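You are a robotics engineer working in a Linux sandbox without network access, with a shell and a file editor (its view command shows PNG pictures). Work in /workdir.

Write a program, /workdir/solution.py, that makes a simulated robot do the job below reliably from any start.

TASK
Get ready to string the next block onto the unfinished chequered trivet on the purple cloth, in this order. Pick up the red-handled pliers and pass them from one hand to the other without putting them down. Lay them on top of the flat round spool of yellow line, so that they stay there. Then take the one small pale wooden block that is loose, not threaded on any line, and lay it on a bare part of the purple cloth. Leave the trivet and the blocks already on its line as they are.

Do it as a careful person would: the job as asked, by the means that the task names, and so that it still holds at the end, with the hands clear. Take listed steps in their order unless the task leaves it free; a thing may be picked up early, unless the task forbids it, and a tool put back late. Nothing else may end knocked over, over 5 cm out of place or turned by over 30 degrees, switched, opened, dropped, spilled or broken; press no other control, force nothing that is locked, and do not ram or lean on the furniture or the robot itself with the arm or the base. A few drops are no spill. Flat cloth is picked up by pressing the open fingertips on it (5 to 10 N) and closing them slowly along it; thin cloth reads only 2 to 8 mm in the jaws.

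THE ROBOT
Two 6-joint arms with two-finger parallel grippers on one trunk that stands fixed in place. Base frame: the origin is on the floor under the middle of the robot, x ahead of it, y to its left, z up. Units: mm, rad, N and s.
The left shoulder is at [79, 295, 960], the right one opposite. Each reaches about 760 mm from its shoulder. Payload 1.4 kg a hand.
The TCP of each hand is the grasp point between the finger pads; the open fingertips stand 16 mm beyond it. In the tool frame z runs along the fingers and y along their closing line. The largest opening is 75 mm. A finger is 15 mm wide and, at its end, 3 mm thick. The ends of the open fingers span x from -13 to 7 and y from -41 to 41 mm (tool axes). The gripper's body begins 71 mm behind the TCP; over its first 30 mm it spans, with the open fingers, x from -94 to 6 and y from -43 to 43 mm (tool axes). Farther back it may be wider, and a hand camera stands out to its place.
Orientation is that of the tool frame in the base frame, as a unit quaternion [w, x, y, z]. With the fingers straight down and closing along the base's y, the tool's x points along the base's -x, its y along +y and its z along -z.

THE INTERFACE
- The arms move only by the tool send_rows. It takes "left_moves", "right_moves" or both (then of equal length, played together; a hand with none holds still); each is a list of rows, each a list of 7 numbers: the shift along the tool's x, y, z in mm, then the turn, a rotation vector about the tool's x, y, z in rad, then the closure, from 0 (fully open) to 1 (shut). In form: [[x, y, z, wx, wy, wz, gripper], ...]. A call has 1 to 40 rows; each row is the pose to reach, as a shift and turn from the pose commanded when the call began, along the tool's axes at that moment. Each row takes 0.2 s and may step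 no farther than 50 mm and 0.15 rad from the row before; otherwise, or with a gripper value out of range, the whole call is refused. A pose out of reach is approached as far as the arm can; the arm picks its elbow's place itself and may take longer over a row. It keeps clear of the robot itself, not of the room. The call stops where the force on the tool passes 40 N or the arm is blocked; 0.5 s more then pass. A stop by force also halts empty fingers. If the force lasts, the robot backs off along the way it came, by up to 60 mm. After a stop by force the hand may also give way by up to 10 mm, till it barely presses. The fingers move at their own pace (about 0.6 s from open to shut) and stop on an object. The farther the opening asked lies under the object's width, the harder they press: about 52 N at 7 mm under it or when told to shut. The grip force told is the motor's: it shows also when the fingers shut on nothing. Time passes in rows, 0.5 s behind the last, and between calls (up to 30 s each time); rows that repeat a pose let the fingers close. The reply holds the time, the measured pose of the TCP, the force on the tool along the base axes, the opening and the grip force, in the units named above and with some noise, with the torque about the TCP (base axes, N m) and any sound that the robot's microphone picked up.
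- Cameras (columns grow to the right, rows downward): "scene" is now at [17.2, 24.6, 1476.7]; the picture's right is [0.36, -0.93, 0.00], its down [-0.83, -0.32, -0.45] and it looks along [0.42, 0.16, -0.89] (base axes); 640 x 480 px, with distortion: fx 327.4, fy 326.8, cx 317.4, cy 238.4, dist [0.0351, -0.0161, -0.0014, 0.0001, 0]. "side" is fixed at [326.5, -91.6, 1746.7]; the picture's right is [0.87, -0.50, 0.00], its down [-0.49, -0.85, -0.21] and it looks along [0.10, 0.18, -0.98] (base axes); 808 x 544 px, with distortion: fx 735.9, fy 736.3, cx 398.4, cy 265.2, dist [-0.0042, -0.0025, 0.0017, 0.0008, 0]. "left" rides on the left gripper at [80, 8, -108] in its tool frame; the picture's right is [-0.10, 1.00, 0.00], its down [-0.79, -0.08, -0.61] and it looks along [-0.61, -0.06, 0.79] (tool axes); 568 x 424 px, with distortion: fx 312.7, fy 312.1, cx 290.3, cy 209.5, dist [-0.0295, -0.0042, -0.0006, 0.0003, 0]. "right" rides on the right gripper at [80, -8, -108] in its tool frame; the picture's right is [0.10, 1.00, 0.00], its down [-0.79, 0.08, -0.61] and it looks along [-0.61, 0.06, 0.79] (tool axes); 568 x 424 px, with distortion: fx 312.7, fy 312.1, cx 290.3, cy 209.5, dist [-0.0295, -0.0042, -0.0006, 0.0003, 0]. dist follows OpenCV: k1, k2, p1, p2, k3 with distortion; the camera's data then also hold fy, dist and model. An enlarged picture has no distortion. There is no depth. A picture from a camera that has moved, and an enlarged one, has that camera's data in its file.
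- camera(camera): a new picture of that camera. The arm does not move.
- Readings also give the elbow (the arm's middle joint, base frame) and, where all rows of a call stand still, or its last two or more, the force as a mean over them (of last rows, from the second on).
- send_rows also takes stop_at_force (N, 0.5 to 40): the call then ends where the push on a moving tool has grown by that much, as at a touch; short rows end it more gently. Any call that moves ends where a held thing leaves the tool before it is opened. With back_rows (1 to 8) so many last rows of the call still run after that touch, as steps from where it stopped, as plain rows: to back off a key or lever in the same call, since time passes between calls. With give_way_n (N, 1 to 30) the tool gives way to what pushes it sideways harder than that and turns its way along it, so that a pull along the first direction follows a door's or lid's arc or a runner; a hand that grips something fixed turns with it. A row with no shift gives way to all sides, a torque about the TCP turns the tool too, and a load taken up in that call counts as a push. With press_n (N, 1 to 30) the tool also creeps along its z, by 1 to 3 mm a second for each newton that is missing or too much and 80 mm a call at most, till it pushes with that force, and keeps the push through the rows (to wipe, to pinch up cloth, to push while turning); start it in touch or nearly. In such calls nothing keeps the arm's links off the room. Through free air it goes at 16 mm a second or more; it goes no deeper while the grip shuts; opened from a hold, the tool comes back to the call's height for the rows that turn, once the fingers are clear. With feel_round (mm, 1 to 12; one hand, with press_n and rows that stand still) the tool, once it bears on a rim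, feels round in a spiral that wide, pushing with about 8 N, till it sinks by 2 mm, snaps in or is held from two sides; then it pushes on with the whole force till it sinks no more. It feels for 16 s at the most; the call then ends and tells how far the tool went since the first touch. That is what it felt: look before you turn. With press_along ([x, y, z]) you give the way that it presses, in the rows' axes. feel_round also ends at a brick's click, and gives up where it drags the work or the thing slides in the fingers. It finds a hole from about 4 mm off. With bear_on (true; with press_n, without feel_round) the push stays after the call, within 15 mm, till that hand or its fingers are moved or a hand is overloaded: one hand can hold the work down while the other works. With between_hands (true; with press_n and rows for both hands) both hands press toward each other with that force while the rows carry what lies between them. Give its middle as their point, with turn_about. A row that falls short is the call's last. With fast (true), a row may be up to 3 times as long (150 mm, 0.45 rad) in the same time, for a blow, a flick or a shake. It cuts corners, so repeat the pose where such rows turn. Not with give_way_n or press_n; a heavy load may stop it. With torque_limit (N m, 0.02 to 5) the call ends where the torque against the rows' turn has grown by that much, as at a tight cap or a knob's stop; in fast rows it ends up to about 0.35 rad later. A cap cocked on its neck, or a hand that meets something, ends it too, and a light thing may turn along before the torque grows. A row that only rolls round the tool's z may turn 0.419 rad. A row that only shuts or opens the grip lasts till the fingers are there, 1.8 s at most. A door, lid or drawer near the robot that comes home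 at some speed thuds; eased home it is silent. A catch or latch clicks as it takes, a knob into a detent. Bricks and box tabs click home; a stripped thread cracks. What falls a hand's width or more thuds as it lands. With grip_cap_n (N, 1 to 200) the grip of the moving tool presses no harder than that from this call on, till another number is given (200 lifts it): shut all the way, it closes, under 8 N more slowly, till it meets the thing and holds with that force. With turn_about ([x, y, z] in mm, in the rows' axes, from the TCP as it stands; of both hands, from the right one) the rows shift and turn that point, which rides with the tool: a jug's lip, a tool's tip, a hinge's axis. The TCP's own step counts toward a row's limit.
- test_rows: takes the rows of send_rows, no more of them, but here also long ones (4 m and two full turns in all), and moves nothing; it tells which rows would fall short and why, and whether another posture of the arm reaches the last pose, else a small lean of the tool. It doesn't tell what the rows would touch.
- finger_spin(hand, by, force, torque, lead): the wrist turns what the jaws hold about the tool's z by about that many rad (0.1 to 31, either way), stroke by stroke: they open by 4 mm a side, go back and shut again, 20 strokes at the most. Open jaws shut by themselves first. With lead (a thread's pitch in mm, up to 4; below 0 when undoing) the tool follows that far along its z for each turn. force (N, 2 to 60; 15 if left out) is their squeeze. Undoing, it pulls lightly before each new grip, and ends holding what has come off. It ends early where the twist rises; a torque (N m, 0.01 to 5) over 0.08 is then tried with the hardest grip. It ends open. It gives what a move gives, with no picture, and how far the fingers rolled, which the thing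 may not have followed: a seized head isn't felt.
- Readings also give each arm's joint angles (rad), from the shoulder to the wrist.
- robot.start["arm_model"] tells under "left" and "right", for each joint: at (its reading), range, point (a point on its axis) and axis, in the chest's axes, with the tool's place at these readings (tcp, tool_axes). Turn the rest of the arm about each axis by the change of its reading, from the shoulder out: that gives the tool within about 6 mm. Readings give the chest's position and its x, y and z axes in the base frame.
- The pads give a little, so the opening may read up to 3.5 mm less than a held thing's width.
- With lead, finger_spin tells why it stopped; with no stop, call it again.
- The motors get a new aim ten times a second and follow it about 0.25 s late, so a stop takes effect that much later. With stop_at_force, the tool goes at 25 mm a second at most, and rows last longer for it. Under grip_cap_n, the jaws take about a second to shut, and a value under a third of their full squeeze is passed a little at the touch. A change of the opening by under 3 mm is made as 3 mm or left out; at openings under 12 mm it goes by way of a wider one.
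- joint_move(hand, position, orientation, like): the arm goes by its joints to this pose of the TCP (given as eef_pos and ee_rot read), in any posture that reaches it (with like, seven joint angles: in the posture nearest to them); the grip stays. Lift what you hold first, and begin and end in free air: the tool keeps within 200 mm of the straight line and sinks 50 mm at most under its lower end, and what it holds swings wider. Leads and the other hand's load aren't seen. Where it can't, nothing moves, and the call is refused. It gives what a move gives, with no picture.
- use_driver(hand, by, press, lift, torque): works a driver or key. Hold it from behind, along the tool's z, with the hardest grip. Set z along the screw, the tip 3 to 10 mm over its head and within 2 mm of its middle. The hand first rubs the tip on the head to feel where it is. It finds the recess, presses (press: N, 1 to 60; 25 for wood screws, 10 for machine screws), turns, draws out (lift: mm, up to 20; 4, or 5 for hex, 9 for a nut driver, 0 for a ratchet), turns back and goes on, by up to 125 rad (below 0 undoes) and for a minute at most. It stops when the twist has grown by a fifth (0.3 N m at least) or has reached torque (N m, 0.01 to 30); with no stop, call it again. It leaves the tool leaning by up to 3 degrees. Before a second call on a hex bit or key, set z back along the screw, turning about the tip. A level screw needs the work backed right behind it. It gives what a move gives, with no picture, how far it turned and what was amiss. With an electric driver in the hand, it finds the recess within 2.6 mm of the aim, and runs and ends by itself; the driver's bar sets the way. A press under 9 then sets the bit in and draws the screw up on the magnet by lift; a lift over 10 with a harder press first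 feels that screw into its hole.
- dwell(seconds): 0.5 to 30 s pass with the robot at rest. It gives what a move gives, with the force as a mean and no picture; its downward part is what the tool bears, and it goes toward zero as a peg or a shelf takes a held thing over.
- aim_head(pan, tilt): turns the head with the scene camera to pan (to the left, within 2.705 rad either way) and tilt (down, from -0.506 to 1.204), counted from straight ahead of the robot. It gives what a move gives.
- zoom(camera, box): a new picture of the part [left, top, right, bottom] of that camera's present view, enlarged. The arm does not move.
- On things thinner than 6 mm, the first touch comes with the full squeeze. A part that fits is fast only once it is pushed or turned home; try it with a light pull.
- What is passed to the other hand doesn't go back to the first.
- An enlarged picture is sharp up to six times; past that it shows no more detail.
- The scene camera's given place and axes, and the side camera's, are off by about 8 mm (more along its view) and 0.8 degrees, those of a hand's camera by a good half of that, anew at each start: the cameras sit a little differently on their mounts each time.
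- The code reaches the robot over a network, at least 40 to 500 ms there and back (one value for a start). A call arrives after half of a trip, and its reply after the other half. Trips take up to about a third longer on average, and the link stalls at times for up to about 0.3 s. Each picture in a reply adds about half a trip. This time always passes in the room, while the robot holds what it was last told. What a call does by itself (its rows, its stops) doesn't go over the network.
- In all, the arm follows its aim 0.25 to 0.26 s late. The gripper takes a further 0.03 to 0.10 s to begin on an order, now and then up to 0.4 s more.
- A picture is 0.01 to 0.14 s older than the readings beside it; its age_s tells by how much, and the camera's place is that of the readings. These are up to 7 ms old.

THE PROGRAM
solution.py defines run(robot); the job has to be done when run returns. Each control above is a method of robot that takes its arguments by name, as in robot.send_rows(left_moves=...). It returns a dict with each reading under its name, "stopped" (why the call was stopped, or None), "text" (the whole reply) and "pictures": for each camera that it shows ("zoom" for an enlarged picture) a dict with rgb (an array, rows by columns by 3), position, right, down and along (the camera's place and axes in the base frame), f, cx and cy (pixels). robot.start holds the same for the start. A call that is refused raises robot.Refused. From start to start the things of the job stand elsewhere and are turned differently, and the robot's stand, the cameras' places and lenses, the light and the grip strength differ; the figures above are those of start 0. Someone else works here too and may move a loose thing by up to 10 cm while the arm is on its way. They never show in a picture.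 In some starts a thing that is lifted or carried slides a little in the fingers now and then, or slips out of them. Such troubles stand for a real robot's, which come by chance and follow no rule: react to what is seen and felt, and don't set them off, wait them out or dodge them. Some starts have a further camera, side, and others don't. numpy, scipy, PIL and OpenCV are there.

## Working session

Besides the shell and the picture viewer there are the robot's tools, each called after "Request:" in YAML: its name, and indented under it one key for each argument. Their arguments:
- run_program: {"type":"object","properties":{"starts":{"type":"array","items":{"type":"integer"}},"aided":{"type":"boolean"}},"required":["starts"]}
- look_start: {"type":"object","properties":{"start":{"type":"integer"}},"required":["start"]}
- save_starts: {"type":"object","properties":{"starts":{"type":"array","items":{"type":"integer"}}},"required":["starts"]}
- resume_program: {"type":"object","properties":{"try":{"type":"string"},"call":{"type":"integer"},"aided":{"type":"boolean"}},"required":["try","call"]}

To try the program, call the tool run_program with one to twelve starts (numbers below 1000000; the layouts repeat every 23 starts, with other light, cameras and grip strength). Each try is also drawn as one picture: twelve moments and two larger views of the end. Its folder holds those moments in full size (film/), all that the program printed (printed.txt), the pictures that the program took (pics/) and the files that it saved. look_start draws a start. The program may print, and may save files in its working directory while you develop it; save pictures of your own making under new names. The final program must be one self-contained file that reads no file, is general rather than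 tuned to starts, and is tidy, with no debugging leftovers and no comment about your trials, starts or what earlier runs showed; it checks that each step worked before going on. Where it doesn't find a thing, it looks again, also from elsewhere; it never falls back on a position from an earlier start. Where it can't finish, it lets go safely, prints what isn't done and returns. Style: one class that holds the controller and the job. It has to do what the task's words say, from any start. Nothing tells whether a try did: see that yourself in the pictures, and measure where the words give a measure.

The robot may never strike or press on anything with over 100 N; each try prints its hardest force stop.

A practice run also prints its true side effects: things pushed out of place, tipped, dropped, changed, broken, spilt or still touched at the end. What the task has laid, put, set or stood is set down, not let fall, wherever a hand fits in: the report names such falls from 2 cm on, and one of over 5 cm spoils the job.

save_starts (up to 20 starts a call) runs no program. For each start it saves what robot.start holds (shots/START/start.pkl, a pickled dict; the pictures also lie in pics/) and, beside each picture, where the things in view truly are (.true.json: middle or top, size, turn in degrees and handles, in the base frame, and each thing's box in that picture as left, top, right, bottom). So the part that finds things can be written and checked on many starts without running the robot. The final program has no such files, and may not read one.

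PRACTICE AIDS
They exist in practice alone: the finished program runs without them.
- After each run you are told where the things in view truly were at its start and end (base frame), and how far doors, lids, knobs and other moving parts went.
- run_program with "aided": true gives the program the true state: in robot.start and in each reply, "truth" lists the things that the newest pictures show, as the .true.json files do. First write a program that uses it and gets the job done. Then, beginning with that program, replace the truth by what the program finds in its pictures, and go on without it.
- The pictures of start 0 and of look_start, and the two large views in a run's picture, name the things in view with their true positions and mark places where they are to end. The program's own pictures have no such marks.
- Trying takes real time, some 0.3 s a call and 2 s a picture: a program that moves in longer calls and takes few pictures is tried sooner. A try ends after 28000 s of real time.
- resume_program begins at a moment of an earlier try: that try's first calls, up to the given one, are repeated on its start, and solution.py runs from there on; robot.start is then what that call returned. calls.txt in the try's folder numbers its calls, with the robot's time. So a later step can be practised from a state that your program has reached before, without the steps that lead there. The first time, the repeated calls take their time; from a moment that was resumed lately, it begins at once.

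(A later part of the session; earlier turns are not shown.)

```bash
cd /workdir; cat dev/parts/c_see.py
```

```text
def ramp(value, low, high):
    return np.clip((value - low) / (high - low), 0, 1)


def tints(rgb):
    """Hue in degrees, saturation and chroma."""
    r, g, b = np.moveaxis(blur(rgb, 0.9), -1, 0)
    top = np.maximum(r, np.maximum(g, b))
    chroma = top - np.minimum(r, np.minimum(g, b))
    return np.degrees(np.arctan2(np.sqrt(3) * (g - b), 2 * r - g - b)), chroma / (top + 6), chroma


def hue_of_mat(rgb, default):
    hue, saturation, chroma = tints(rgb)
    mat = reddish(rgb) & (saturation > 0.4) & (chroma > 20)
    return float(np.median(hue[mat])) if mat.mean() > 0.08 else default


def colour_layers(rgb, mat_hue):
    """For each stuff that matters, how much each pixel looks like it (0 to 1); hues count from the mat's."""
    hue, saturation, chroma = tints(rgb)
    hue, lit = hue - mat_hue, ramp(chroma, 5, 14)
    return {"handle": ramp(hue, -3, -6) * ramp(hue, -24, -17) * ramp(saturation, 0.35, 0.52) * lit,
            "steel": ramp(saturation, 0.45, 0.25),
            "wood": ramp(hue, 4.5, 9) * ramp(hue, 32, 24) * ramp(saturation, 0.12, 0.25) * lit,
            "line": ramp(hue, 20, 29) * ramp(hue, 70, 55) * ramp(saturation, 0.1, 0.25) * lit,
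            "cloth": ramp(hue, -20, -30) * ramp(hue, -85, -70) * ramp(saturation, 0.25, 0.4) * lit,
            "mat": ramp(np.abs(hue), 13, 8) * ramp(saturation, 0.2, 0.35),
            "dull": -np.log(blur(rgb, 0.9).max(2) + 3 * chroma + 5) / 1.2}


def edge(layer, points, outward, radius=0.0, half_height=0.0):
    """Samples of a thing's outline: which layer it stands out in, and how its rim is rounded and how high."""
    points = np.asarray(points, float)
    return layer, points, np.broadcast_to(outward, points.shape), np.reshape(radius, (-1, 1)), half_height


def polygon_edge(layer, corners, spacing, **rim):
    """The outline of a level polygon whose corners go anticlockwise."""
    points, outward = [], []
    for a, b in zip(corners, np.roll(corners, -1, 0)):
        count = max(round(np.linalg.norm(b - a) / spacing), 1)
        points += [a + (b - a) * (i + 0.5) / count for i in range(count)]
        outward += [unit(np.cross(b - a, UP))] * count
    return edge(layer, points, np.array(outward), **rim)


def pliers_outline():
    """Pliers with x towards the nose and the origin where the hands take their weight."""
    u = np.arange(-78, 17, 4.0)
    v, radius = (np.interp(u, HANDLE[:, 0], HANDLE[:, i]) for i in (1, 2))
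    parts = []
    for side in (-1, 1):
        spine = np.stack([u, side * v, 0 * u], 1)
        parts += [edge("handle", spine, [0, out, 0], radius) for out in (-1, 1)]
        for (end, middle, _), out in ((HANDLE[0], -1), (HANDLE[-1], 1)):
            parts.append(edge("handle", [[end - 3 * out, side * middle + d, 0] for d in (-3, -1, 1, 3)], [out, 0, 0], 3))
    head = np.vstack([HEAD * [1, -1, 1], HEAD[::-1]])
    return parts + [polygon_edge("steel", head, 4, half_height=4)]


def block_outline(width, height):
    corners = np.array([[1, 1, 0], [-1, 1, 0], [-1, -1, 0], [1, -1, 0]]) * [BLOCK[0] / 2 - 1, width / 2 - 1, 0]
    return [polygon_edge("wood", corners, 1.5, radius=1, half_height=height / 2 - 1)]


def spool_outline():
    """The ring of line, from the middle of the spool's top."""
    out = heading(np.arange(48) * np.pi / 24)
    return [edge("line", 44 * out - 11 * UP, out, half_height=8), edge("line", 33 * out - 3 * UP, -out)]


def finger_outline():
    """The wide-open fingertips as the hand's camera sees them (tool frame)."""
    inner = [[x, 37.5, z] for x, z in ((-7, 10), (-14, 2.5), (-19, -5), (-24.5, -13.5), (-30, -22), (-35, -29.5))]
    outer = [[7.2, y, z] for y, z in ((40.1, 7.5), (41, 2.5), (42, -3.5), (43.1, -9.5), (44.5, -15.5), (47.4, -22.5))]
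    parts = ((inner, [0, -1, 0]), (outer, [0, 1, 0]), ([[7.5, 39, 10.8]] * 4, [0.8, 0, 0.6]))
    return [edge("dull", np.multiply(points, [1, side, 1]), np.multiply(outward, [1, side, 1]))
            for side in (-1, 1) for points, outward in parts]


def outline_match(picture, outline, poses, margin):
    """For each pose and sample, how much more the stuff shows just inside the outline than outside; NaN if hidden."""
    matches = []
    for layer, points, outward, radius, half_height in outline:
        points, outward = placed(poses, points), placed((0 * poses[0], poses[1]), outward)
        sight, top = unit(points - picture["pose"][0]), poses[1][:, None, :, 2]
        outward = unit(outward - dot(outward, sight)[..., None] * sight)
        points = points + radius * outward + half_height * np.tanh(20 * dot(outward, top))[..., None] * top
        inside, outside = (sample(picture, picture["layers"][layer], points + way * margin * outward, np.nan)
                           for way in (-1, 1))
        matches.append(inside - outside)
    return np.hstack(matches)


def fit_outline(picture, outline, guess, spread, margins=(3.0, 1.2)):
    """Fits an outline to a picture near a guessed pose.

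    spread holds how far the guess may be off: shifts along and turns about the thing's own axes.  Gives the
    pose, how well the part of the outline that is in view matches (0 to 1), and the share that is in view.
    """
    def poses(steps):
        return compose(guess, ((steps * spread)[..., :3], turned((steps * spread)[..., 3:])))

    best, width = np.zeros(6), 1.0
    for margin in margins:
        def cost(steps):
            return 0.004 * dot(steps, steps) - np.nan_to_num(outline_match(picture, outline, poses(steps), margin)).mean(1)

        best, width = minimise(cost, best, width)[0], 0.25
    match = outline_match(picture, outline, poses(best[None]), 2.0)[0]
    seen = np.isfinite(match)
    return poses(best), match[seen].sum() / max(seen.sum(), 1), seen.mean()


def find_outline(picture, outline, height, where, anchors, yaws, margins=(3.0, 1.2)):
    """Finds a lying thing anywhere that the map layer `where` allows; gives what fit_outline gives.

    anchors are points of the thing that show its first layer: they are tried on the spots that show it best.
    """
    grid = level_grid(MAP_ORIGIN, MAP_CELL, MAP_SHAPE, height)
    shown = blur(np.nan_to_num(sample(picture, picture["layers"][outline[0][0]], grid)), 3 / MAP_CELL) * where
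    spots = []
    while len(spots) < 40 and shown.max() > 0.3:
        row, column = np.unravel_index(shown.argmax(), MAP_SHAPE)
        spots.append(grid[row, column])
        cv2.circle(shown, (int(column), int(row)), round(9 / MAP_CELL), 0, -1)
    if not spots:
        return None, 0.0, 0.0
    spot, anchor, yaw = grid_of(range(len(spots)), range(len(anchors)), yaws)
    axes = turned(yaw[:, None] * UP)
    positions = np.array(spots)[spot] - dot(axes, np.array(anchors, float)[anchor, None])
    coarse = [(part[0], part[1][::2], part[2][::2], part[3][::2], part[4]) for part in outline]
    scores = np.nan_to_num(outline_match(picture, coarse, (positions, axes), 1.5 * margins[0])).mean(1)
    fits = []
    for _ in range(3):
        i = scores.argmax()
        fits.append(fit_outline(picture, outline, (positions[i], axes[i]), [6, 6, 0, 0, 0, yaws[1] - yaws[0]], margins))
        scores[np.linalg.norm(positions - positions[i], axis=1) < 15] = -1
    return max(fits, key=lambda fit: fit[1] * fit[2])


def gripper_mask(picture, opening):
    """Where a hand picture (posed in the tool frame) shows the gripper itself."""
    mask = np.zeros(picture["rgb"].shape[:2], np.uint8)
    tip = [(-8, 0, 16), (7, 0, 16), (7, 3, 16), (-8, 3, 16)]
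    waist = [(-36, 0, -20), (8, 0, -20), (8, 16, -20), (-36, 10, -20)]
    root = [(-50, 0, -38), (-91, 0, -52), (-91, 10, -52), (9, 0, -55), (9, 34, -50), (9, 34, -70)]
    pieces = [(np.array(piece) + [0, opening / 2, 0]) * [1, side, 1]
              for side in (-1, 1) for piece in (tip + waist, waist + root)]
    pieces.append(np.array([(x, y, z) for x in (-94, 8) for y in (-55, 55) for z in (-56, -85)]))
    for piece in pieces:
        cv2.fillConvexPoly(mask, cv2.convexHull(project(picture, piece).astype(np.int32)), 1)
    return grown(mask, 3)


def plan_view(pictures):
    """Pictures from one place, joined into one that looks straight down and lies on the map's cells."""
    grid = level_grid(MAP_ORIGIN, MAP_CELL, MAP_SHAPE, TABLE)
    rgb = np.zeros(MAP_SHAPE + (3,), np.float32)
    for picture in pictures:
        colours = sample(picture, picture["rgb"], grid, (np.nan,) * 3)
        rgb = np.where(np.isfinite(colours), colours, rgb)
    eye = pictures[0]["pose"][0]
    cx, cy = (eye[:2] - MAP_ORIGIN) / MAP_CELL
    return {"rgb": rgb, "pose": (eye, np.diag([1.0, 1, -1])), "f": (eye[2] - TABLE) / MAP_CELL, "cx": cx, "cy": cy}


def weave_yaw(plan, mat):
    """The direction of the mat's longer pitch, from the two peaks in the spectrum of a plan view."""
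    size = 1024
    brightness = np.log(plan["rgb"].sum(2) + 20)
    texture = np.clip(brightness - blur(brightness, 5), -0.3, 0.3) * blur(grown(mat, -8), 4)
    power = blur(np.abs(np.fft.fftshift(np.fft.fft2(texture, (size, size)))) ** 2, 1.5)
    yaws = np.radians(np.arange(0, 180, 0.2))
    peaks = size / 2 + heading(yaws + [[0], [np.pi / 2]]) * size * MAP_CELL / WEAVE[:, None, None]
    strength = cv2.remap(power, *np.moveaxis(peaks[..., :2], -1, 0).astype(np.float32), cv2.INTER_LINEAR)
    return yaws[strength.prod(0).argmax()]


def largest(mask):
    """The largest connected part of a mask."""
    _, labels, stats, _ = cv2.connectedComponentsWithStats(mask.astype(np.uint8), connectivity=4)
    return labels == 1 + stats[1:, cv2.CC_STAT_AREA].argmax() if len(stats) > 1 else mask


def filled(mask, convex=False):
    """A mask with its holes filled, or with each part's convex hull filled."""
    contours = cv2.findContours(mask.astype(np.uint8), cv2.RETR_EXTERNAL, cv2.CHAIN_APPROX_SIMPLE)[0]
    contours = [cv2.convexHull(contour) for contour in contours] if convex else contours
    return cv2.drawContours(np.zeros(mask.shape, np.uint8), contours, -1, 1, -1) > 0


def distance_from(mask):
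    """For each map cell, the distance to the mask in mm."""
    return cv2.distanceTransform((~mask).astype(np.uint8), cv2.DIST_L2, 5) * MAP_CELL
```

```bash
cd /workdir; cat dev/parts/d_motion.py dev/parts/e_plan.py
```

```text
class Job:
    """Drives the robot through the job."""

    def __init__(self, robot):
        self.robot = robot
        self.state = robot.start
        self.command = {hand: self.reading(hand) for hand in SIDE}   # the pose that each arm was last told
        self.trim = {hand: np.zeros(6) for hand in SIDE}             # shift and turn that commands need on top
        self.offset = {hand: np.zeros(4) for hand in SIDE}           # true turn and height against the reading
        self.mount = {}                                              # measured shift of each hand camera
        self.asked = {hand: FULL_OPENING for hand in SIDE}           # the opening last asked for
        self.load = {hand: None for hand in SIDE}                    # (points in the tool frame, weight) if holding
        self.relief = np.full(MAP_SHAPE, TABLE + 40)                 # top of whatever stands on the table
        self.mat_yaw = 0.0

    # ------------------------------------------------------------------------------------------ the arms

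    def reading(self, hand):
        w, x, y, z = self.state[hand + "_ee_rot"]
        return np.array(self.state[hand + "_eef_pos"], float), Rotation.from_quat([x, y, z, w]).as_matrix()

    def joints(self, hand):
        return np.delete(np.array(self.state[hand + "_joint angles"], float), 2)

    def opening(self, hand):
        return self.state[hand + "_opening"]

    def pose(self, hand):
        """Where the hand is believed to be."""
        return offset_pose(self.reading(hand), self.offset[hand])

    def solve(self, hand, pose):
        """Joint readings at which the hand truly has this pose, and the room left to the arm's limits."""
        return solve_arm(hand, offset_pose(pose, -self.offset[hand]))

    def clearance(self, hand, q, opening, with_load=True):
        """The least gap from the hand and its load to the table's things and the robot's own body.

        Fingertips may stand on the bare table; they count only where something else is under them.
        """
        pose, (shoulder, elbow, wrist, knuckle) = forward(hand, q)
        pose = offset_pose(pose, self.offset[hand])
        hull = hand_hull(opening)
        if with_load and self.load[hand]:
            hull = np.vstack([hull, self.load[hand][0]])
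        points, tips = placed(pose, hull), placed(pose, fingertips(opening))
        housings = np.stack([wrist, knuckle], -2)
        under_tips = on_map(self.relief, tips)
        gaps = [points[..., 2] - on_map(self.relief, points), off_plate(points), off_plate(tips),
                np.where(under_tips > TABLE + 4, tips[..., 2] - under_tips, np.inf),
                housings[..., 2] - on_map(self.relief, housings) - 50, off_plate(housings) - 50,
                off_segment(points, arm_base(hand) - 70 * UP, arm_base(hand)) - 60,
                off_segment(points, shoulder, elbow) - 45,
                off_segment(points[..., hull[:, 0] > 40, :], elbow, wrist) - 40]
        return np.concatenate(gaps, -1).min(-1)

    def gap_to_other_arm(self, hand, q):
        pose, (_, elbow, wrist, knuckle) = forward(hand, q)
        points = np.concatenate([placed(pose, hand_hull(self.opening(hand))[::3]),
                                 np.stack([wrist, knuckle, (elbow + wrist) / 2], -2)], -2)
        if self.load[hand]:
            points = np.concatenate([points, placed(pose, self.load[hand][0])], -2)
        other = OTHER[hand]
        pose, chain = forward(other, self.joints(other))
        palm, camera_root, camera = placed(pose, np.array([[-35, 0, -45.0], [0, 0, -115], [95, 0, -115]]))
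        links = [(a, b, 65) for a, b in zip(chain, chain[1:] + (palm,))] + [(camera_root, camera, 25)]
        if self.load[other]:
            held = placed(pose, self.load[other][0])
            links.append((held[0], held[-1], 25))
        return np.min([off_segment(points, a, b).min(-1) - radius for a, b, radius in links], 0)

    def send(self, hand, poses, **options):
        """Plays commanded poses as rows.  False if the call was stopped or fell short."""
        shifts, axes = compose(inverse(self.command[hand]), poses)
        rows = [np.zeros(6)]
        for goal in np.hstack([shifts, turn_of(axes)]):
            step = goal - rows[-1]
            parts = int(max(np.linalg.norm(step[:3]) / 48, np.linalg.norm(step[3:]) / 0.145)) + 1
            rows += list(np.linspace(rows[-1], goal, parts + 1)[1:])
        closure = 1 - self.asked[hand] / FULL_OPENING
        rows = [[*map(float, row), closure] for row in rows[1:41]]
        self.state = self.robot.send_rows(**{hand + "_moves": rows}, **options)
        if self.state["stopped"] or "as far as the arm can" in self.state["text"]:
            self.command[hand] = self.reading(hand)
            return False
        self.command[hand] = compose(self.command[hand], (np.array(rows[-1][:3]), turned(rows[-1][3:6])))
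        return True

    def follow(self, hand, path, pace, learn=True):
        """Follows a path of joint readings at about pace mm a row, easing in and out.

        Each joint is led by its friction's play and by the load's sag; what error is left trims later commands.
        """
        (positions, axes), _ = forward(hand, path)
        efforts = np.max([np.linalg.norm(np.diff(positions, axis=0), axis=1) / pace,
                          np.linalg.norm(turn_of(np.swapaxes(axes[:-1], 1, 2) @ axes[1:]), axis=1) / 0.08,
                          np.abs(np.diff(path, axis=0)).max(1) / 0.08], 0)
        done = np.concatenate([[0], np.cumsum(efforts + 1e-6)])
        legs = np.linspace(0, done[-1], int(done[-1] / 23) + 2)
        weight = self.load[hand][1] if self.load[hand] else 0.0
        last, lead = path[0], np.zeros(6)
        for begin, end in zip(legs, legs[1:]):
            share = np.linspace(0, 1, int(1.5 * (end - begin)) + 3)[1:]
            at = begin + (end - begin) * share ** 2 * (3 - 2 * share)
            aims = np.stack([np.interp(at, done, joint) for joint in path.T], 1)
            for aim in aims:
                moves = np.abs(aim - last) > 2e-3
                lead, last = np.where(moves, np.sign(aim - last), lead), np.where(moves, aim, last)
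                aim += lead * JOINT_PLAY - sag(hand, aim, weight)
            (aim_positions, aim_axes), _ = forward(hand, aims)
            if not self.send(hand, (aim_positions + self.trim[hand][:3], turned(self.trim[hand][3:]) @ aim_axes)):
                return False
        if learn:
            position, reached = self.reading(hand)
            error = np.concatenate([positions[-1] - position, turn_of(axes[-1] @ reached.T)])
            limit = np.repeat([12, 0.05], 3)
            self.trim[hand] = np.clip(self.trim[hand] + 0.5 * error, -limit, limit)
        return True

    def straight(self, hand, goal):
        """The joint path along a straight line to a pose, and the least room on it."""
        position, axes = self.pose(hand)
        share = np.linspace(0, 1, 16)[:, None]
        path, room = self.solve(hand, (position + share * (goal[0] - position),
                                       turned(share * turn_of(goal[1] @ axes.T)) @ axes))
        return path, room[1:].min()

    def line(self, hand, goal, pace=12, learn=True):
        path, room = self.straight(hand, goal)
        return room > -3 and self.follow(hand, path, pace, learn)

    def travel(self, hand, goal):
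        """Goes to a pose along a curve in joint space that keeps clear of everything."""
        start, end = self.joints(hand), self.solve(hand, goal)[0]
        share = np.linspace(0, 1, 31)[:, None]
        bows = np.hstack([3 * share * (1 - share) ** 2, 3 * share ** 2 * (1 - share)])

        def paths(bends):
            return start + share * (end - start) + bows @ bends.reshape(-1, 2, 6)

        def gaps(q):
            return np.minimum(self.clearance(hand, q, self.opening(hand)), self.gap_to_other_arm(hand, q))

        def cost(bends):
            q = paths(bends)
            way = np.linalg.norm(np.diff(forward(hand, q)[0][0], axis=1), axis=2).sum(1)
            gap = gaps(q)
            return (way / 100 + np.linalg.norm(np.diff(q, axis=1), axis=2).sum(1)
                    + (short_of(gap, 40) ** 2).mean(1) / 30 + short_of(gap.min(1), least + 4)
                    + short_of(joint_room(q), 6).mean(1) * 3 + short_of(joint_room(q), 0).max(1) * 5)

        least = min(gaps(np.stack([start, end])).min(), 25) - 8
        for spread in (0.25, 0.7):
            path = paths(minimise(cost, np.zeros(12), spread, rounds=10, count=80)[0])[0]
            if gaps(path).min() >= least:
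                return self.follow(hand, path, 18 if self.load[hand] else 30)
        return False

    def grip(self, hand, opening, force=200):
        """Sets the opening and waits for the fingers."""
        self.asked[hand] = float(np.clip(opening, 0, FULL_OPENING))
        position, axes = self.command[hand]
        self.send(hand, (position[None], axes[None]), grip_cap_n=force)

    # ------------------------------------------------------------------------------------------ the cameras

    def picture(self, camera, box=None):
        reply = self.robot.camera(camera=camera) if box is None else self.robot.zoom(camera=camera, box=box)
        picture = dict(reply["pictures"][camera if box is None else "zoom"])
        axes = np.stack([picture["right"], picture["down"], picture["along"]], 1)
        picture["pose"] = np.array(picture["position"], float), turned(turn_of(axes))
        return picture

    def hand_picture(self, hand):
        """A picture of a hand's camera, with the camera's pose in the tool frame."""
        picture = self.picture(hand)
        position, axes = compose(inverse(self.reading(hand)), picture["pose"])
        return dict(picture, pose=(position + self.mount.get(hand, 0), axes))

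    def look(self, hand):
        """A hand picture of the table, placed in the base frame after levelling the hand by the mat's weave."""
        picture = self.hand_picture(hand)
        self.offset[hand] = weave_offset(picture, self.reading(hand), self.mat_yaw, self.offset[hand])
        return dict(picture, pose=compose(self.pose(hand), picture["pose"]))

    # ------------------------------------------------------------------------------------------ choosing grasps

    def approach_cost(self, hand, poses, opening, wanted_gap):
        """Cost of working at these poses and of coming down to them; inf where that can't be done."""
        cost = 0
        for distance in (0, 30, HOVER):
            q, room = self.solve(hand, backed_off(poses, distance))
            gap = self.clearance(hand, q, opening)
            cost = cost + np.where((room < 2) | (gap < 4), np.inf, (short_of(room, 15) / 10) ** 2
                                   + (short_of(gap, wanted_gap) / 7) ** 2)
        return cost

    def pliers_grasp(self, hand, pliers, spots):
        """The best grasp of lying pliers at one of these spots along them: (cost, pose, opening)."""
        best = np.inf, None, None
        for spot, extra in spots:
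            flip, tilt, lean, skew = grid_of([0, np.pi], np.radians(np.arange(-30, 46, 5)),
                                             [0, -0.12, 0.12, -0.22, 0.22], [0, -0.25, 0.25])
            yaw = yaw_of(pliers) + flip + skew
            opening = 55.0 if spot > 30 else FULL_OPENING
            poses = standing(placed(pliers, np.array([[spot, 0, 0]]))[0],
                             turned(lean[:, None] * heading(yaw)) @ pointing_down(yaw, tilt), opening, TABLE)
            body_over_middle = spot * np.cos(flip) < 0
            cost = (self.approach_cost(hand, poses, opening, 25) + extra + ((tilt + 0.15) / 0.5) ** 2
                    + (lean / 0.08) ** 2 + (skew / 0.15) ** 2 + np.where(body_over_middle & (tilt < -0.3), np.inf, 0))
            i = np.argmin(cost)
            if cost[i] < best[0]:
                best = cost[i], (poses[0][i], poses[1][i]), opening
        return best

    def block_grasp(self, hand, block):
        """The best grasp of the lying block: (cost, pose, opening)."""
        best = np.inf, None, None
        for across, width in ((0, BLOCK[1]), (np.pi / 2, BLOCK[0])):
            flip, skew, tilt = grid_of([0, np.pi], np.radians(np.arange(-18, 19, 6)), np.radians(np.arange(-20, 43, 4)))
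            opening = width + 22
            poses = standing(block[0], pointing_down(yaw_of(block) + across + flip + skew, tilt), opening, TABLE)
            cost = self.approach_cost(hand, poses, opening, 20) + across + (skew / 0.2) ** 2 + (tilt / 0.6) ** 2
            i = np.argmin(cost)
            if cost[i] < best[0]:
                best = cost[i], (poses[0][i], poses[1][i]), opening
        return best

    def block_pull(self, hand, block):
        """How to slide the block nearer with a fingertip on it: (cost, pose on the block, the way to slide it)."""
        away = block[0] - arm_base(hand)
        yaw, tilt, roll, veer, length = grid_of(np.arctan2(away[1], away[0]) + np.radians([-24, -12, 0, 12, 24]),
                                                np.radians(np.arange(28, 58, 4)), [-np.pi / 2, np.pi / 2],
                                                np.radians([-36, -18, 0, 18, 36]), [40, 65, 90])
        axes = pointing_down(yaw, tilt) @ turned(roll[:, None] * UP)
        poses = standing(block[0] + 4 * heading(yaw) - 7 * axes[..., 2], axes, 0, TABLE + 4)
        way = -length[:, None] * heading(yaw + veer)
        goal = block[0] + way
        reach = np.min([np.linalg.norm((goal - arm_base(h))[:, :2], axis=1) for h in SIDE], 0)
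        cost = (self.approach_cost(hand, poses, 0, 15) + self.approach_cost(hand, (poses[0] + way, axes), 0, 15)
                + (short_of(615, reach) / 15) ** 2 + (short_of(on_map(self.elbow_room, goal), 60) / 12) ** 2
                + (short_of(on_map(self.elbow_room, goal - way / 2), 30) / 5) ** 2
                + (veer / 0.5) ** 2 + length / 60 + (tilt / 0.9) ** 2)
        i = np.argmin(cost)
        return cost[i], (poses[0][i], poses[1][i]), way[i]
```

```bash
cd /workdir; cat dev/harness.py; cat solution.py; cat dev/t8.py
```

```text
import sys,pickle,time; sys.path.insert(0,'/workdir/dev')
import job
from job import *
np.set_printoptions(suppress=True,linewidth=200,precision=2)
class Dev(Job):
    def __init__(s,robot):
        s.f=open('dbg.txt','w'); s.log=[]; s.T={t['name']:t for t in robot.start.get('truth') or []}; s.tag=''; s.moves=[]
        super().__init__(robot)
    def pr(s,*a): print('%6.1f'%s.state['time'],*a,file=s.f,flush=True)
    def send(s,hand,poses,**o):
        ok=super().send(hand,poses,**o)
        odd=[l for l in s.state['text'].split('\n') if not l.startswith(('left_','right_','time','chest','head','left joints','right joints'))]
        if odd or not ok: s.pr('   ODD',ok,s.state['stopped'],odd)
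        return ok
    def follow(s,hand,path,pace,learn=True):
        ok=super().follow(hand,path,pace,learn); s.moves.append(dict(hand=hand,path=path,cmd=s.command[hand],q=s.joints(hand),read=s.reading(hand),learn=learn and ok,load=bool(s.load[hand]))); (p,R),_=forward(hand,path[-1]); p1,R1=s.reading(hand)
        s.pr('  move',hand[0],p.round(),'err',(p1-p).round(1),np.degrees(turn_of(R1@R.T)).round(1),'trim',s.trim[hand][:3].round(1),'op',s.opening(hand),'' if learn else 'nolearn'); return ok
    def travel(s,hand,goal):
        ok=super().travel(hand,goal)
        if not ok: s.pr('TRAVEL FAILED',hand,goal[0])
        return ok
    def grip(s,hand,*a,**k):
        r=super().grip(hand,*a,**k); s.pr('  grip',hand[0],a,s.opening(hand),s.state[hand+'_grip_force'],s.state[hand+'_eef_pos']); return r
    def picture(s,camera,box=None):
        reply=s.robot.camera(camera=camera) if box is None else s.robot.zoom(camera=camera,box=box)
        class R:
            camera=zoom=staticmethod(lambda **k:reply)
        rb,s.robot=s.robot,R
        try: p=super().picture(camera,box)
        finally: s.robot=rb
        for t in reply.get('truth') or []: s.T[t['name']]=t
        s.log.append(dict(cam=camera,tag=s.tag,pic=p,time=s.state['time'],truth={t['name']:t for t in reply.get('truth') or []},T=dict(s.T),
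            reading={h:s.reading(h) for h in SIDE},joints={h:s.joints(h) for h in SIDE},opening={h:s.opening(h) for h in SIDE},offset={h:s.offset[h].copy() for h in SIDE},mat_yaw=s.mat_yaw))
        return p
    def look(s,hand):
        p=super().look(hand); o=s.offset[hand]; s.log[-1]['offset'][hand]=o.copy(); s.pr('  look',hand[0],len(s.log)-1,s.tag,np.degrees(o[:3]).round(1),o[3].round(1)); return p
    def save(s):
        for l in s.log:
            l['pic']=dict(l['pic']); l['pic']['rgb']=cv2.imencode('.png',l['pic']['rgb'])[1]
        pickle.dump(s.moves,open('moves.pkl','wb')); pickle.dump(s.log,open('log.pkl','wb'))
def load(path):
    L=pickle.load(open(path+'/log.pkl','rb'))
    for l in L: l['pic']['rgb']=cv2.imdecode(l['pic']['rgb'],1)
    return L
def true_pliers(t):
    yaw=np.radians(t['yaw']); v=heading(yaw+np.pi/2); c=np.array(t['centre'],float)
    return lying(*(c+v*8*np.sign((np.array(t['handles'][0])-c)@v))[:2],yaw,c[2])
def true_block(t): return lying(t['centre'][0],t['centre'][1],np.radians(t['yaw']),t['centre'][2])
def prep(l,mount=np.zeros(3),frame='base',hue=None):
    """a logged hand picture as look() would give it"""
    h=l['cam']; p=dict(l['pic']); pos,ax=compose(inverse(l['reading'][h]),p['pose']); p['pose']=(pos+mount,ax)
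    m=gripper_mask(p,l['opening'][h]); p['raw']=colour_layers(p['rgb'],hue or hue_of_mat(p['rgb'],11)); p['layers']={k:np.where(m,np.nan,v).astype(np.float32) for k,v in p['raw'].items()}; p['mask']=m
    if frame=='base': p['pose']=compose(offset_pose(l['reading'][h],l['offset'][h]),p['pose'])
    return p
def draw(p,outline,pose,im=None,s=1,col=(0,255,0)):
    if im is None: im=cv2.resize((255*(p['rgb'][...,::-1]/255.)**.75).astype(np.uint8),None,fx=s,fy=s,interpolation=cv2.INTER_CUBIC)
    poses=(pose[0][None],pose[1][None])
    for layer,points,outward,radius,hh in outline:
        points,outward=placed(poses,points),placed((0*poses[0],poses[1]),outward); sight,top=unit(points-p['pose'][0]),poses[1][:,None,:,2]
        outward=unit(outward-dot(outward,sight)[...,None]*sight); points=points+radius*outward+hh*np.tanh(20*dot(outward,top))[...,None]*top
        for u in project(p,points)[0]: cv2.circle(im,tuple(int(round(v)) for v in (u+.5)*s-.5),1,col,-1)
    return im
def sheet(ims,n,path='/workdir/dev/m1.png'):
    h=max(i.shape[0] for i in ims); w=max(i.shape[1] for i in ims); ims=[np.pad(i,((0,h-i.shape[0]),(0,w-i.shape[1]),(0,0))) for i in ims]
    while len(ims)%n: ims.append(ims[0]*0)
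    cv2.imwrite(path,np.vstack([np.hstack(ims[i:i+n]) for i in range(0,len(ims),n)]))
RUNS=['008_start7','008_start14','008_start15','009_start8','009_start18','009_start30','009_start3']
ID=(np.zeros(3),np.eye(3))
def mounts(L):
    M={}
    for h in SIDE:
        for l in L:
            if l['cam']==h and l['opening'][h]>74 and h not in M:
                p=prep(l,frame='tool'); p['layers']=p['raw']; M[h]=-fit_outline(p,finger_outline(),ID,[4,4,4,0,0,0],(2,.7))[0][0]
    return M
def relook(l,M):
    h=l['cam']; p=prep(l,M[h],'tool'); o=weave_offset(p,l['reading'][h],l['mat_yaw'],l['offset'][h]); p['tool']=offset_pose(l['reading'][h],o); p['pose']=compose(p['tool'],p['pose']); return p
def planof(L):
    plan=plan_view([l['pic'] for l in L if l['tag']=='survey' and l['cam']=='scene'][:5]); plan['layers']=colour_layers(plan['rgb'],hue_of_mat(plan['rgb'],11)); return plan
def err(f,t):
    if f[0] is None: return 'none'
    return '(%.0f %.0f %.0f°) %.2f/%.2f'%(*(f[0][0]-t[0])[:2],(np.degrees(yaw_of(f[0])-yaw_of(t))+180)%360-180,f[1],f[2])
import sys; sys.path.insert(0,'/workdir/dev')
from harness import *
def run(robot):
    j=Dev(robot)
    try: go(j)
    finally: j.save()
def park(j,h): j.travel(h,(arm_base(h)+(np.array([70,230,0]) if h=='left' else np.array([230,-60,0])),pointing_down(1.27 if h=='left' else -.25,0.1)))
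def go(j):
    park(j,'left'); park(j,'right')
    j.state=j.robot.aim_head(pan=0.25,tilt=1.0)
    j.tag='survey'; p=j.picture('scene')
    for c in ((330,400),(620,300),(400,0),(680,-80)):
        u=project(p,np.array([*c,760.])); j.picture('scene',[int(u[0]-110),int(u[1]-82),int(u[0]+110),int(u[1]+83)])
    j.picture('side'); T=j.T
    j.mat_yaw=0. if T['microfibre cloth']['centre'][1]<100 else np.pi/4
    G=level_grid(MAP_ORIGIN,MAP_CELL,MAP_SHAPE,TABLE); j.relief[:]=TABLE
    cl=np.array(T['microfibre cloth']['corners'])[:,:2]; m=np.zeros(MAP_SHAPE,np.uint8); cv2.fillConvexPoly(m,((cl-MAP_ORIGIN)/MAP_CELL).astype(int),1); j.relief[grown(m,8)]=772
    S=np.array(T['line spool']['centre'],float); j.relief[np.linalg.norm((G-S)[...,:2],axis=2)<75]=783
    C=np.array(T['microfibre cloth']['centre'],float); a=j.mat_yaw-np.pi/4
    for d,r in (((215,-347),105),((320,-185),100)): j.relief[np.linalg.norm((G-C-turned(a*UP)@[*d,0])[...,:2],axis=2)<r]=805
    j.tag='search'; j.travel('left',(np.array([250,440,900.]),pointing_down(.5,-.45))); j.look('left')
    for k in range(2):
        pl=true_pliers(T['pliers']); c,g,o=j.pliers_grasp('left',pl,((50,0),(-45,2),(-62,5))); j.pr('pliers',T['pliers'],c)
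        j.tag='pliers hover'; j.travel('left',backed_off(g,70)); j.look('left'); j.grip('left',o)
        j.tag='pliers low'; j.line('left',backed_off(g,28)); j.look('left'); j.line('left',backed_off(g,70)); j.grip('left',75)
        if np.linalg.norm(true_pliers(T['pliers'])[0]-pl[0])<5: break
    def hover(h,X,tag,ds,z=TABLE):
        yaw,tilt=(a.ravel() for a in np.meshgrid(np.radians(np.arange(-180,180,15)),np.radians(np.arange(-10,56,5))))
        P=standing(X,pointing_down(yaw,tilt),75,z); P=backed_off(P,ds[-1]); c=j.approach_cost(h,P,75,20)+tilt**2*4+(yaw-np.arctan2(*(X-arm_base(h))[1::-1]))**2
        i=np.argmin(c); j.pr(tag,h,X,c[i],np.degrees([yaw[i],tilt[i]]))
        if c[i]==np.inf: return
        P=(P[0][i],P[1][i]); j.tag=tag
        if not j.travel(h,backed_off(P,ds[0]-ds[-1])): return
        j.look(h)
        for d in ds[1:]: j.line(h,backed_off(P,d-ds[-1])); j.look(h)
        j.line(h,backed_off(P,ds[0]-ds[-1]))
    hover('left',C+turned(a*UP)@[10,-74,0],'cloth',(80,35))
    B=np.array(T['pale wooden block']['centre'],float)
    if B[1]>0: hover('left',B,'block',(80,35)); park(j,'left')
    else: park(j,'left'); hover('right',B,'block',(80,35))
    hover('right',S,'spool',(80,35),782)
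    j.elbow_room=cv2.distanceTransform((j.relief<=TABLE).astype(np.uint8),cv2.DIST_L2,5)*MAP_CELL
    for k in range(2):
        b=true_block(T['pale wooden block']); G={h:j.block_grasp(h,b) for h in SIDE}; j.pr('block',b[0],{h:G[h][0] for h in G})
        if min(g[0] for g in G.values())<6: break
        P={h:j.block_pull(h,b) for h in SIDE}; h=min(P,key=lambda h:P[h][0]); park(j,OTHER[h]); j.grip(h,0); j.tag='pull'
        if not j.travel(h,backed_off(P[h][1],70)): break
        j.look(h); c,p,way=j.block_pull(h,true_block(T['pale wooden block'])); j.pr('pull',h,c,way,'tilt',np.degrees(np.arccos(-p[1][2,2])))
        j.line(h,backed_off(p,30)); j.look(h); j.line(h,(p[0]+10*UP,p[1]),6); j.look(h); j.line(h,(p[0]-6*UP,p[1]),4,False); j.look(h)
        u=project(j.log[5]['pic'],b[0]); j.picture('side',[int(u[0]-60),int(u[1]-40),int(u[0]+60),int(u[1]+40)])
        j.line(h,(p[0]-6*UP+way,p[1]),6,False); j.look(h); j.line(h,backed_off((p[0]+way,p[1]),70)); j.look(h); j.picture('side')
        j.pr('after',T['pale wooden block'],'wanted',b[0]+way); j.grip(h,75)
    for n in ('pliers','pale wooden block','line spool'): j.pr(n,T[n]['centre'])
import sys; sys.path.insert(0,'dev')
from harness import *
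ims=[]; PY=np.radians(np.arange(0,360,10)); PA=[(0,18,0),(0,-18,0),(-35,20,0),(-35,-20,0)]
for r in RUNS:
    L=load('runs/'+r); plan=planof(L); T=L[5]['T']; t=time.time()
    mat=largest(grown(blur(plan['layers']['mat'],2.5)>.5,-2)); table=filled(mat,True); yaw=weave_yaw(plan,mat)
    bare=largest(blur(plan['layers']['cloth'],2)>.3); cloth=filled(bare,True)
    free=table&~grown(cloth,3)
    fp=find_outline(plan,pliers_outline(),768,free,PA,PY); fb=find_outline(plan,block_outline(13,8),764,free,[(0,0,0)],np.radians(np.arange(0,180,20)),(2.5,1.5))
    fs=find_outline(plan,spool_outline(),782,free,[(38,0,0)],np.radians(np.arange(0,360,15)))
    print(r[4:],'yaw %.1f'%np.degrees(yaw),'P',err(fp,true_pliers(T['pliers'])),'B',err(fb,true_block(T['pale wooden block'])),'S',err(fs,true_block(T['line spool'])),'%.1fs'%(time.time()-t))
    im=draw(plan,block_outline(13,8),fb[0]); draw(plan,spool_outline(),fs[0],im)
    if fp[0] is not None: draw(plan,pliers_outline(),fp[0],im)
    things=filled(grown(grown(table&~grown(mat,2),-5),5))
    for m,c in((table,(255,255,0)),(things,(255,0,0)),(cloth,(0,255,255))): cv2.drawContours(im,cv2.findContours(m.astype(np.uint8),0,1)[0],-1,c,1)
    if r in RUNS[1:5]: ims.append(im[100:850,:520])
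sheet(ims,4)
```

```bash
cd /workdir; python dev/t8.py; ls runs/007_start0 runs/009_start8; cat runs/009_start8/dbg.txt | head -60; cat dev/exp1.py | head -5; ls shots | head -50 | tr '\n' ' '; ls shots/0 shots/0/pics
```

```text
start7 yaw 45.0 P (5 7 1°) 0.67/1.00 B (38 -310 48°) 0.53/1.00 S (4 7 -20°) 0.52/1.00 1.9s
start14 yaw 44.2 P (3 -5 -0°) 0.50/1.00 B (360 512 161°) 0.94/1.00 S (-4 -13 20°) 0.52/1.00 1.8s
start15 yaw 179.4 P (1 -2 1°) 0.60/1.00 B (1 -5 1°) 0.98/1.00 S (3 -4 154°) 0.67/1.00 1.8s
start8 yaw 45.4 P (0 -1 1°) 0.74/1.00 B (-2 -2 179°) 0.97/1.00 S (-2 0 67°) 0.61/1.00 1.8s
start18 yaw 45.6 P (1 2 1°) 0.59/1.00 B (15 -2 -2°) 0.99/1.00 S (15 -8 -28°) 0.52/1.00 1.9s
start30 yaw 44.8 P (-5 4 1°) 0.67/1.00 B (-10 4 5°) 0.90/1.00 S (-11 6 -135°) 0.51/1.00 1.9s
start3 yaw 44.2 P (-2 -5 -2°) 0.75/1.00 B (-3 -10 178°) 0.96/1.00 S (-3 -11 -9°) 0.64/1.00 1.9s
runs/007_start0:
calls.txt
dbg.txt
film
film.png
log.pkl
pics
printed.txt
solution.py

runs/009_start8:
calls.txt
dbg.txt
film
film.png
log.pkl
moves.pkl
pics
printed.txt
solution.py
   7.4   move l [130. 530. 960.] err [-0.4 -0.8  1.2] [ 0.3  0.3 -0.2] trim [ 0.2  0.4 -0.6] op 75.1 
  13.3   move r [ 290. -360.  960.] err [-0.7 -0.2  0.4] [-0.1  0.2  0.1] trim [ 0.4  0.1 -0.2] op 75.1 
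  21.4   move l [250. 440. 900.] err [ 1.   0.8 -1.8] [-0.1 -0.3  0.3] trim [-0.3 -0.   0.3] op 75.1 
  21.4   look l 6 search [-0.5 -2.3  5. ] -10.6
  21.4 pliers {'name': 'pliers', 'centre': [322.0, 297.0, 768.0], 'size': [173.0, 40.0, 16.0], 'yaw': -93.0, 'tilt': 1, 'foot_top_z': [758.0, 777.0], 'handles': [[332.0, 336.0, 767.0]]} 0.015741986859011084
  33.0   move l [311. 245. 857.] err [-0.6  0.9  0.7] [-0.1 -0.1  0. ] trim [ 0.  -0.4 -0. ] op 75.1 
  33.0   look l 7 pliers hover [-3.7 -0.8  4.5] -5.7
  34.6   grip l (55.0,) 55.1 0.0 [310.0, 244.6, 857.9]
  36.6   move l [311. 246. 810.] err [-2.3  0.2 -1.7] [-0.2  0.6 -0.3] trim [ 1.2 -0.5  0.8] op 55.1 
  36.6   look l 8 pliers low [-3.7 -0.7  4.9] -6.7
  39.1   move l [311. 245. 853.] err [ 1.7 -0.9  0.7] [-0.2 -0.4  0.2] trim [ 0.4 -0.1  0.5] op 55.1 
  40.1   grip l (75,) 75.1 0.1 [313.1, 243.5, 855.1]
  40.1 cloth left [572. 142. 761.] 0.48879583328412 [-15.  20.]
  47.2   move l [555. 147. 863.] err [1.2 0.3 1.2] [-0.1 -0.2 -0.1] trim [-0.2 -0.2 -0.1] op 75.1 
  47.2   look l 9 cloth [-3.3 -0.3  3.1] -4.5
  49.9   move l [562. 145. 816.] err [-2.  -0.3 -0.8] [ 0.4  0.3 -0.1] trim [ 0.8 -0.   0.3] op 75.1 
  49.9   look l 10 cloth [-3.4 -0.2  3. ] -3.7
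  52.8   move l [555. 147. 860.] err [ 0.4  0.3 -2.5] [ 0.   0.3 -0.1] trim [ 0.6 -0.2  1.6] op 75.1 
  62.8   move l [130. 530. 964.] err [-0.4 -0.6  1.7] [ 0.1 -0.1 -0.1] trim [0.8 0.1 0.8] op 75.1 
  62.8 block right [711. -13. 764.] 7.007830048840731 [ 0. 55.]
  70.4   move r [666. -13. 846.] err [2.2 0.4 3.7] [ 0.5 -0.4  0.1] trim [-0.7 -0.1 -2.1] op 75.1 
  70.4   look r 11 block [ 2.   4.2 -1.3] -15.9
  72.7   move r [687. -13. 822.] err [ 0.6 -0.5  0.7] [ 0.1 -0.  -0.3] trim [-1.   0.2 -2.4] op 75.1 
  72.7   look r 12 block [ 2.2  4.2 -0.4] -17.1
  75.2   move r [666. -13. 863.] err [-2.2  0.1 -8.8] [-0.4  1.   0.2] trim [0.1 0.1 2. ] op 75.1 
  75.2 spool right [618. -54. 771.] 1.1083670802491588 [30. 30.]
  79.9   move r [595. -67. 894.] err [ 0.3 -0.1  0.1] [-0.  -0.1 -0.3] trim [-0.1  0.1  1.9] op 75.1 
  79.9   look r 13 spool [ 2.   5.  -2.1] -14.8
  82.4   move r [606. -61. 848.] err [-2.  -0.1  1.3] [-0.2 -0.1  0.1] trim [0.9 0.2 1.3] op 75.1 
  82.4   look r 14 spool [ 1.8  5.3 -1.9] -11.5
  84.9   move r [595. -67. 888.] err [-0.9 -0.1 -5.5] [-0.   0.5  0. ] trim [1.4 0.2 4. ] op 75.1 
  84.9 block [711. -13. 764.] {'left': inf, 'right': inf}
  92.2   move r [ 290. -360.  971.] err [1.5 0.1 4.2] [ 0.  -0.5  0.3] trim [0.6 0.2 1.9] op 75.1 
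  93.6   grip l (0,) 0.0 44.4 [129.5, 529.2, 965.5]
 105.3   move l [597.  37. 831.] err [2.  0.1 2.7] [-0.  -0.7  0. ] trim [-0.2  0.1 -0.6] op 0.0 
 105.3   look l 15 pull [-2.5  1.4  3.3] -0.1
 105.3 pull left inf [-3.01 39.89 -0.  ] tilt 27.999999999999996
 105.3   look l 16 pull [-2.4  1.4  3.3] 0.3
 105.3   look l 17 pull [-2.4  1.5  3.3] 0.4
 105.3   look l 18 pull [-2.4  1.5  3.3] 0.3
 105.3   look l 20 pull [-2.5  1.4  3.4] 0.2
 105.3   look l 21 pull [-2.5  1.4  3.4] 0.1
 105.3 after {'name': 'pale wooden block', 'centre': [711.0, -13.0, 764.0], 'size': [25.0, 13.0, 8.0], 'yaw': -103.0, 'tilt': 0, 'foot_top_z': [760.0, 768.0]} wanted [707.99  26.89 764.  ]
 110.3   grip l (75,) 74.8 0.2 [599.3, 36.9, 832.3]
 110.3 block [711. -13. 764.] {'left': inf, 'right': inf}
 112.9   move r [ 290. -360.  971.] err [ 0.   0.6 -0.5] [-0.2  0.2 -0.3] trim [ 0.6 -0.1  2.2] op 75.1 
 114.1   grip l (0,) 0.0 39.8 [597.5, 37.1, 823.5]
 116.4   move l [604.  34. 830.] err [-2.1  1.2 -7.5] [0.5 0.8 0.4] trim [ 0.9 -0.5  3.2] op 0.0 
 116.4   look l 23 pull [-2.5  1.7  3.3] -1.3
 116.4 pull left inf [-3.01 39.89 -0.  ] tilt 27.999999999999996
 116.4   look l 24 pull [-2.4  1.5  3.3] -0.5
 116.4   look l 25 pull [-2.4  1.5  3.3] -0.3
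 116.4   look l 26 pull [-2.5  1.5  3.3] -0.2
 116.4   look l 28 pull [-2.5  1.5  3.3] -0.3
 116.4   look l 29 pull [-2.4  1.4  3.3] -0.5
 116.4 after {'name': 'pale wooden block', 'centre': [711.0, -13.0, 764.0], 'size': [25.0, 13.0, 8.0], 'yaw': -103.0, 'tilt': 0, 'foot_top_z': [760.0, 768.0]} wanted [707.99  26.89 764.  ]
 121.0   grip l (75,) 74.8 0.1 [602.1, 34.3, 821.9]
 121.0 pliers [322.0, 297.0, 768.0]
 121.0 pale wooden block [711.0, -13.0, 764.0]
 121.0 line spool [618.0, -54.0, 771.0]
import numpy as np, cv2, os, sys, pickle, time
from scipy.spatial.transform import Rotation as Rot
def quat(q): return Rot.from_quat([q[1],q[2],q[3],q[0]]).as_matrix()
def project(p,X):
    d=np.asarray(X,float)-p['position']
0 1 10 11 12 13 14 15 16 17 18 19 2 20 21 22 23 24 25 26 27 28 29 3 30 31 32 33 34 35 36 37 38 39 4 5 6 7 8 9 shots/0:
pics
start.pkl

shots/0/pics:
000_left.json
000_left.png
000_left.true.json
000_right.json
000_right.png
000_right.true.json
000_scene.json
000_scene.png
000_scene.true.json
000_side.json
000_side.png
000_side.true.json
```

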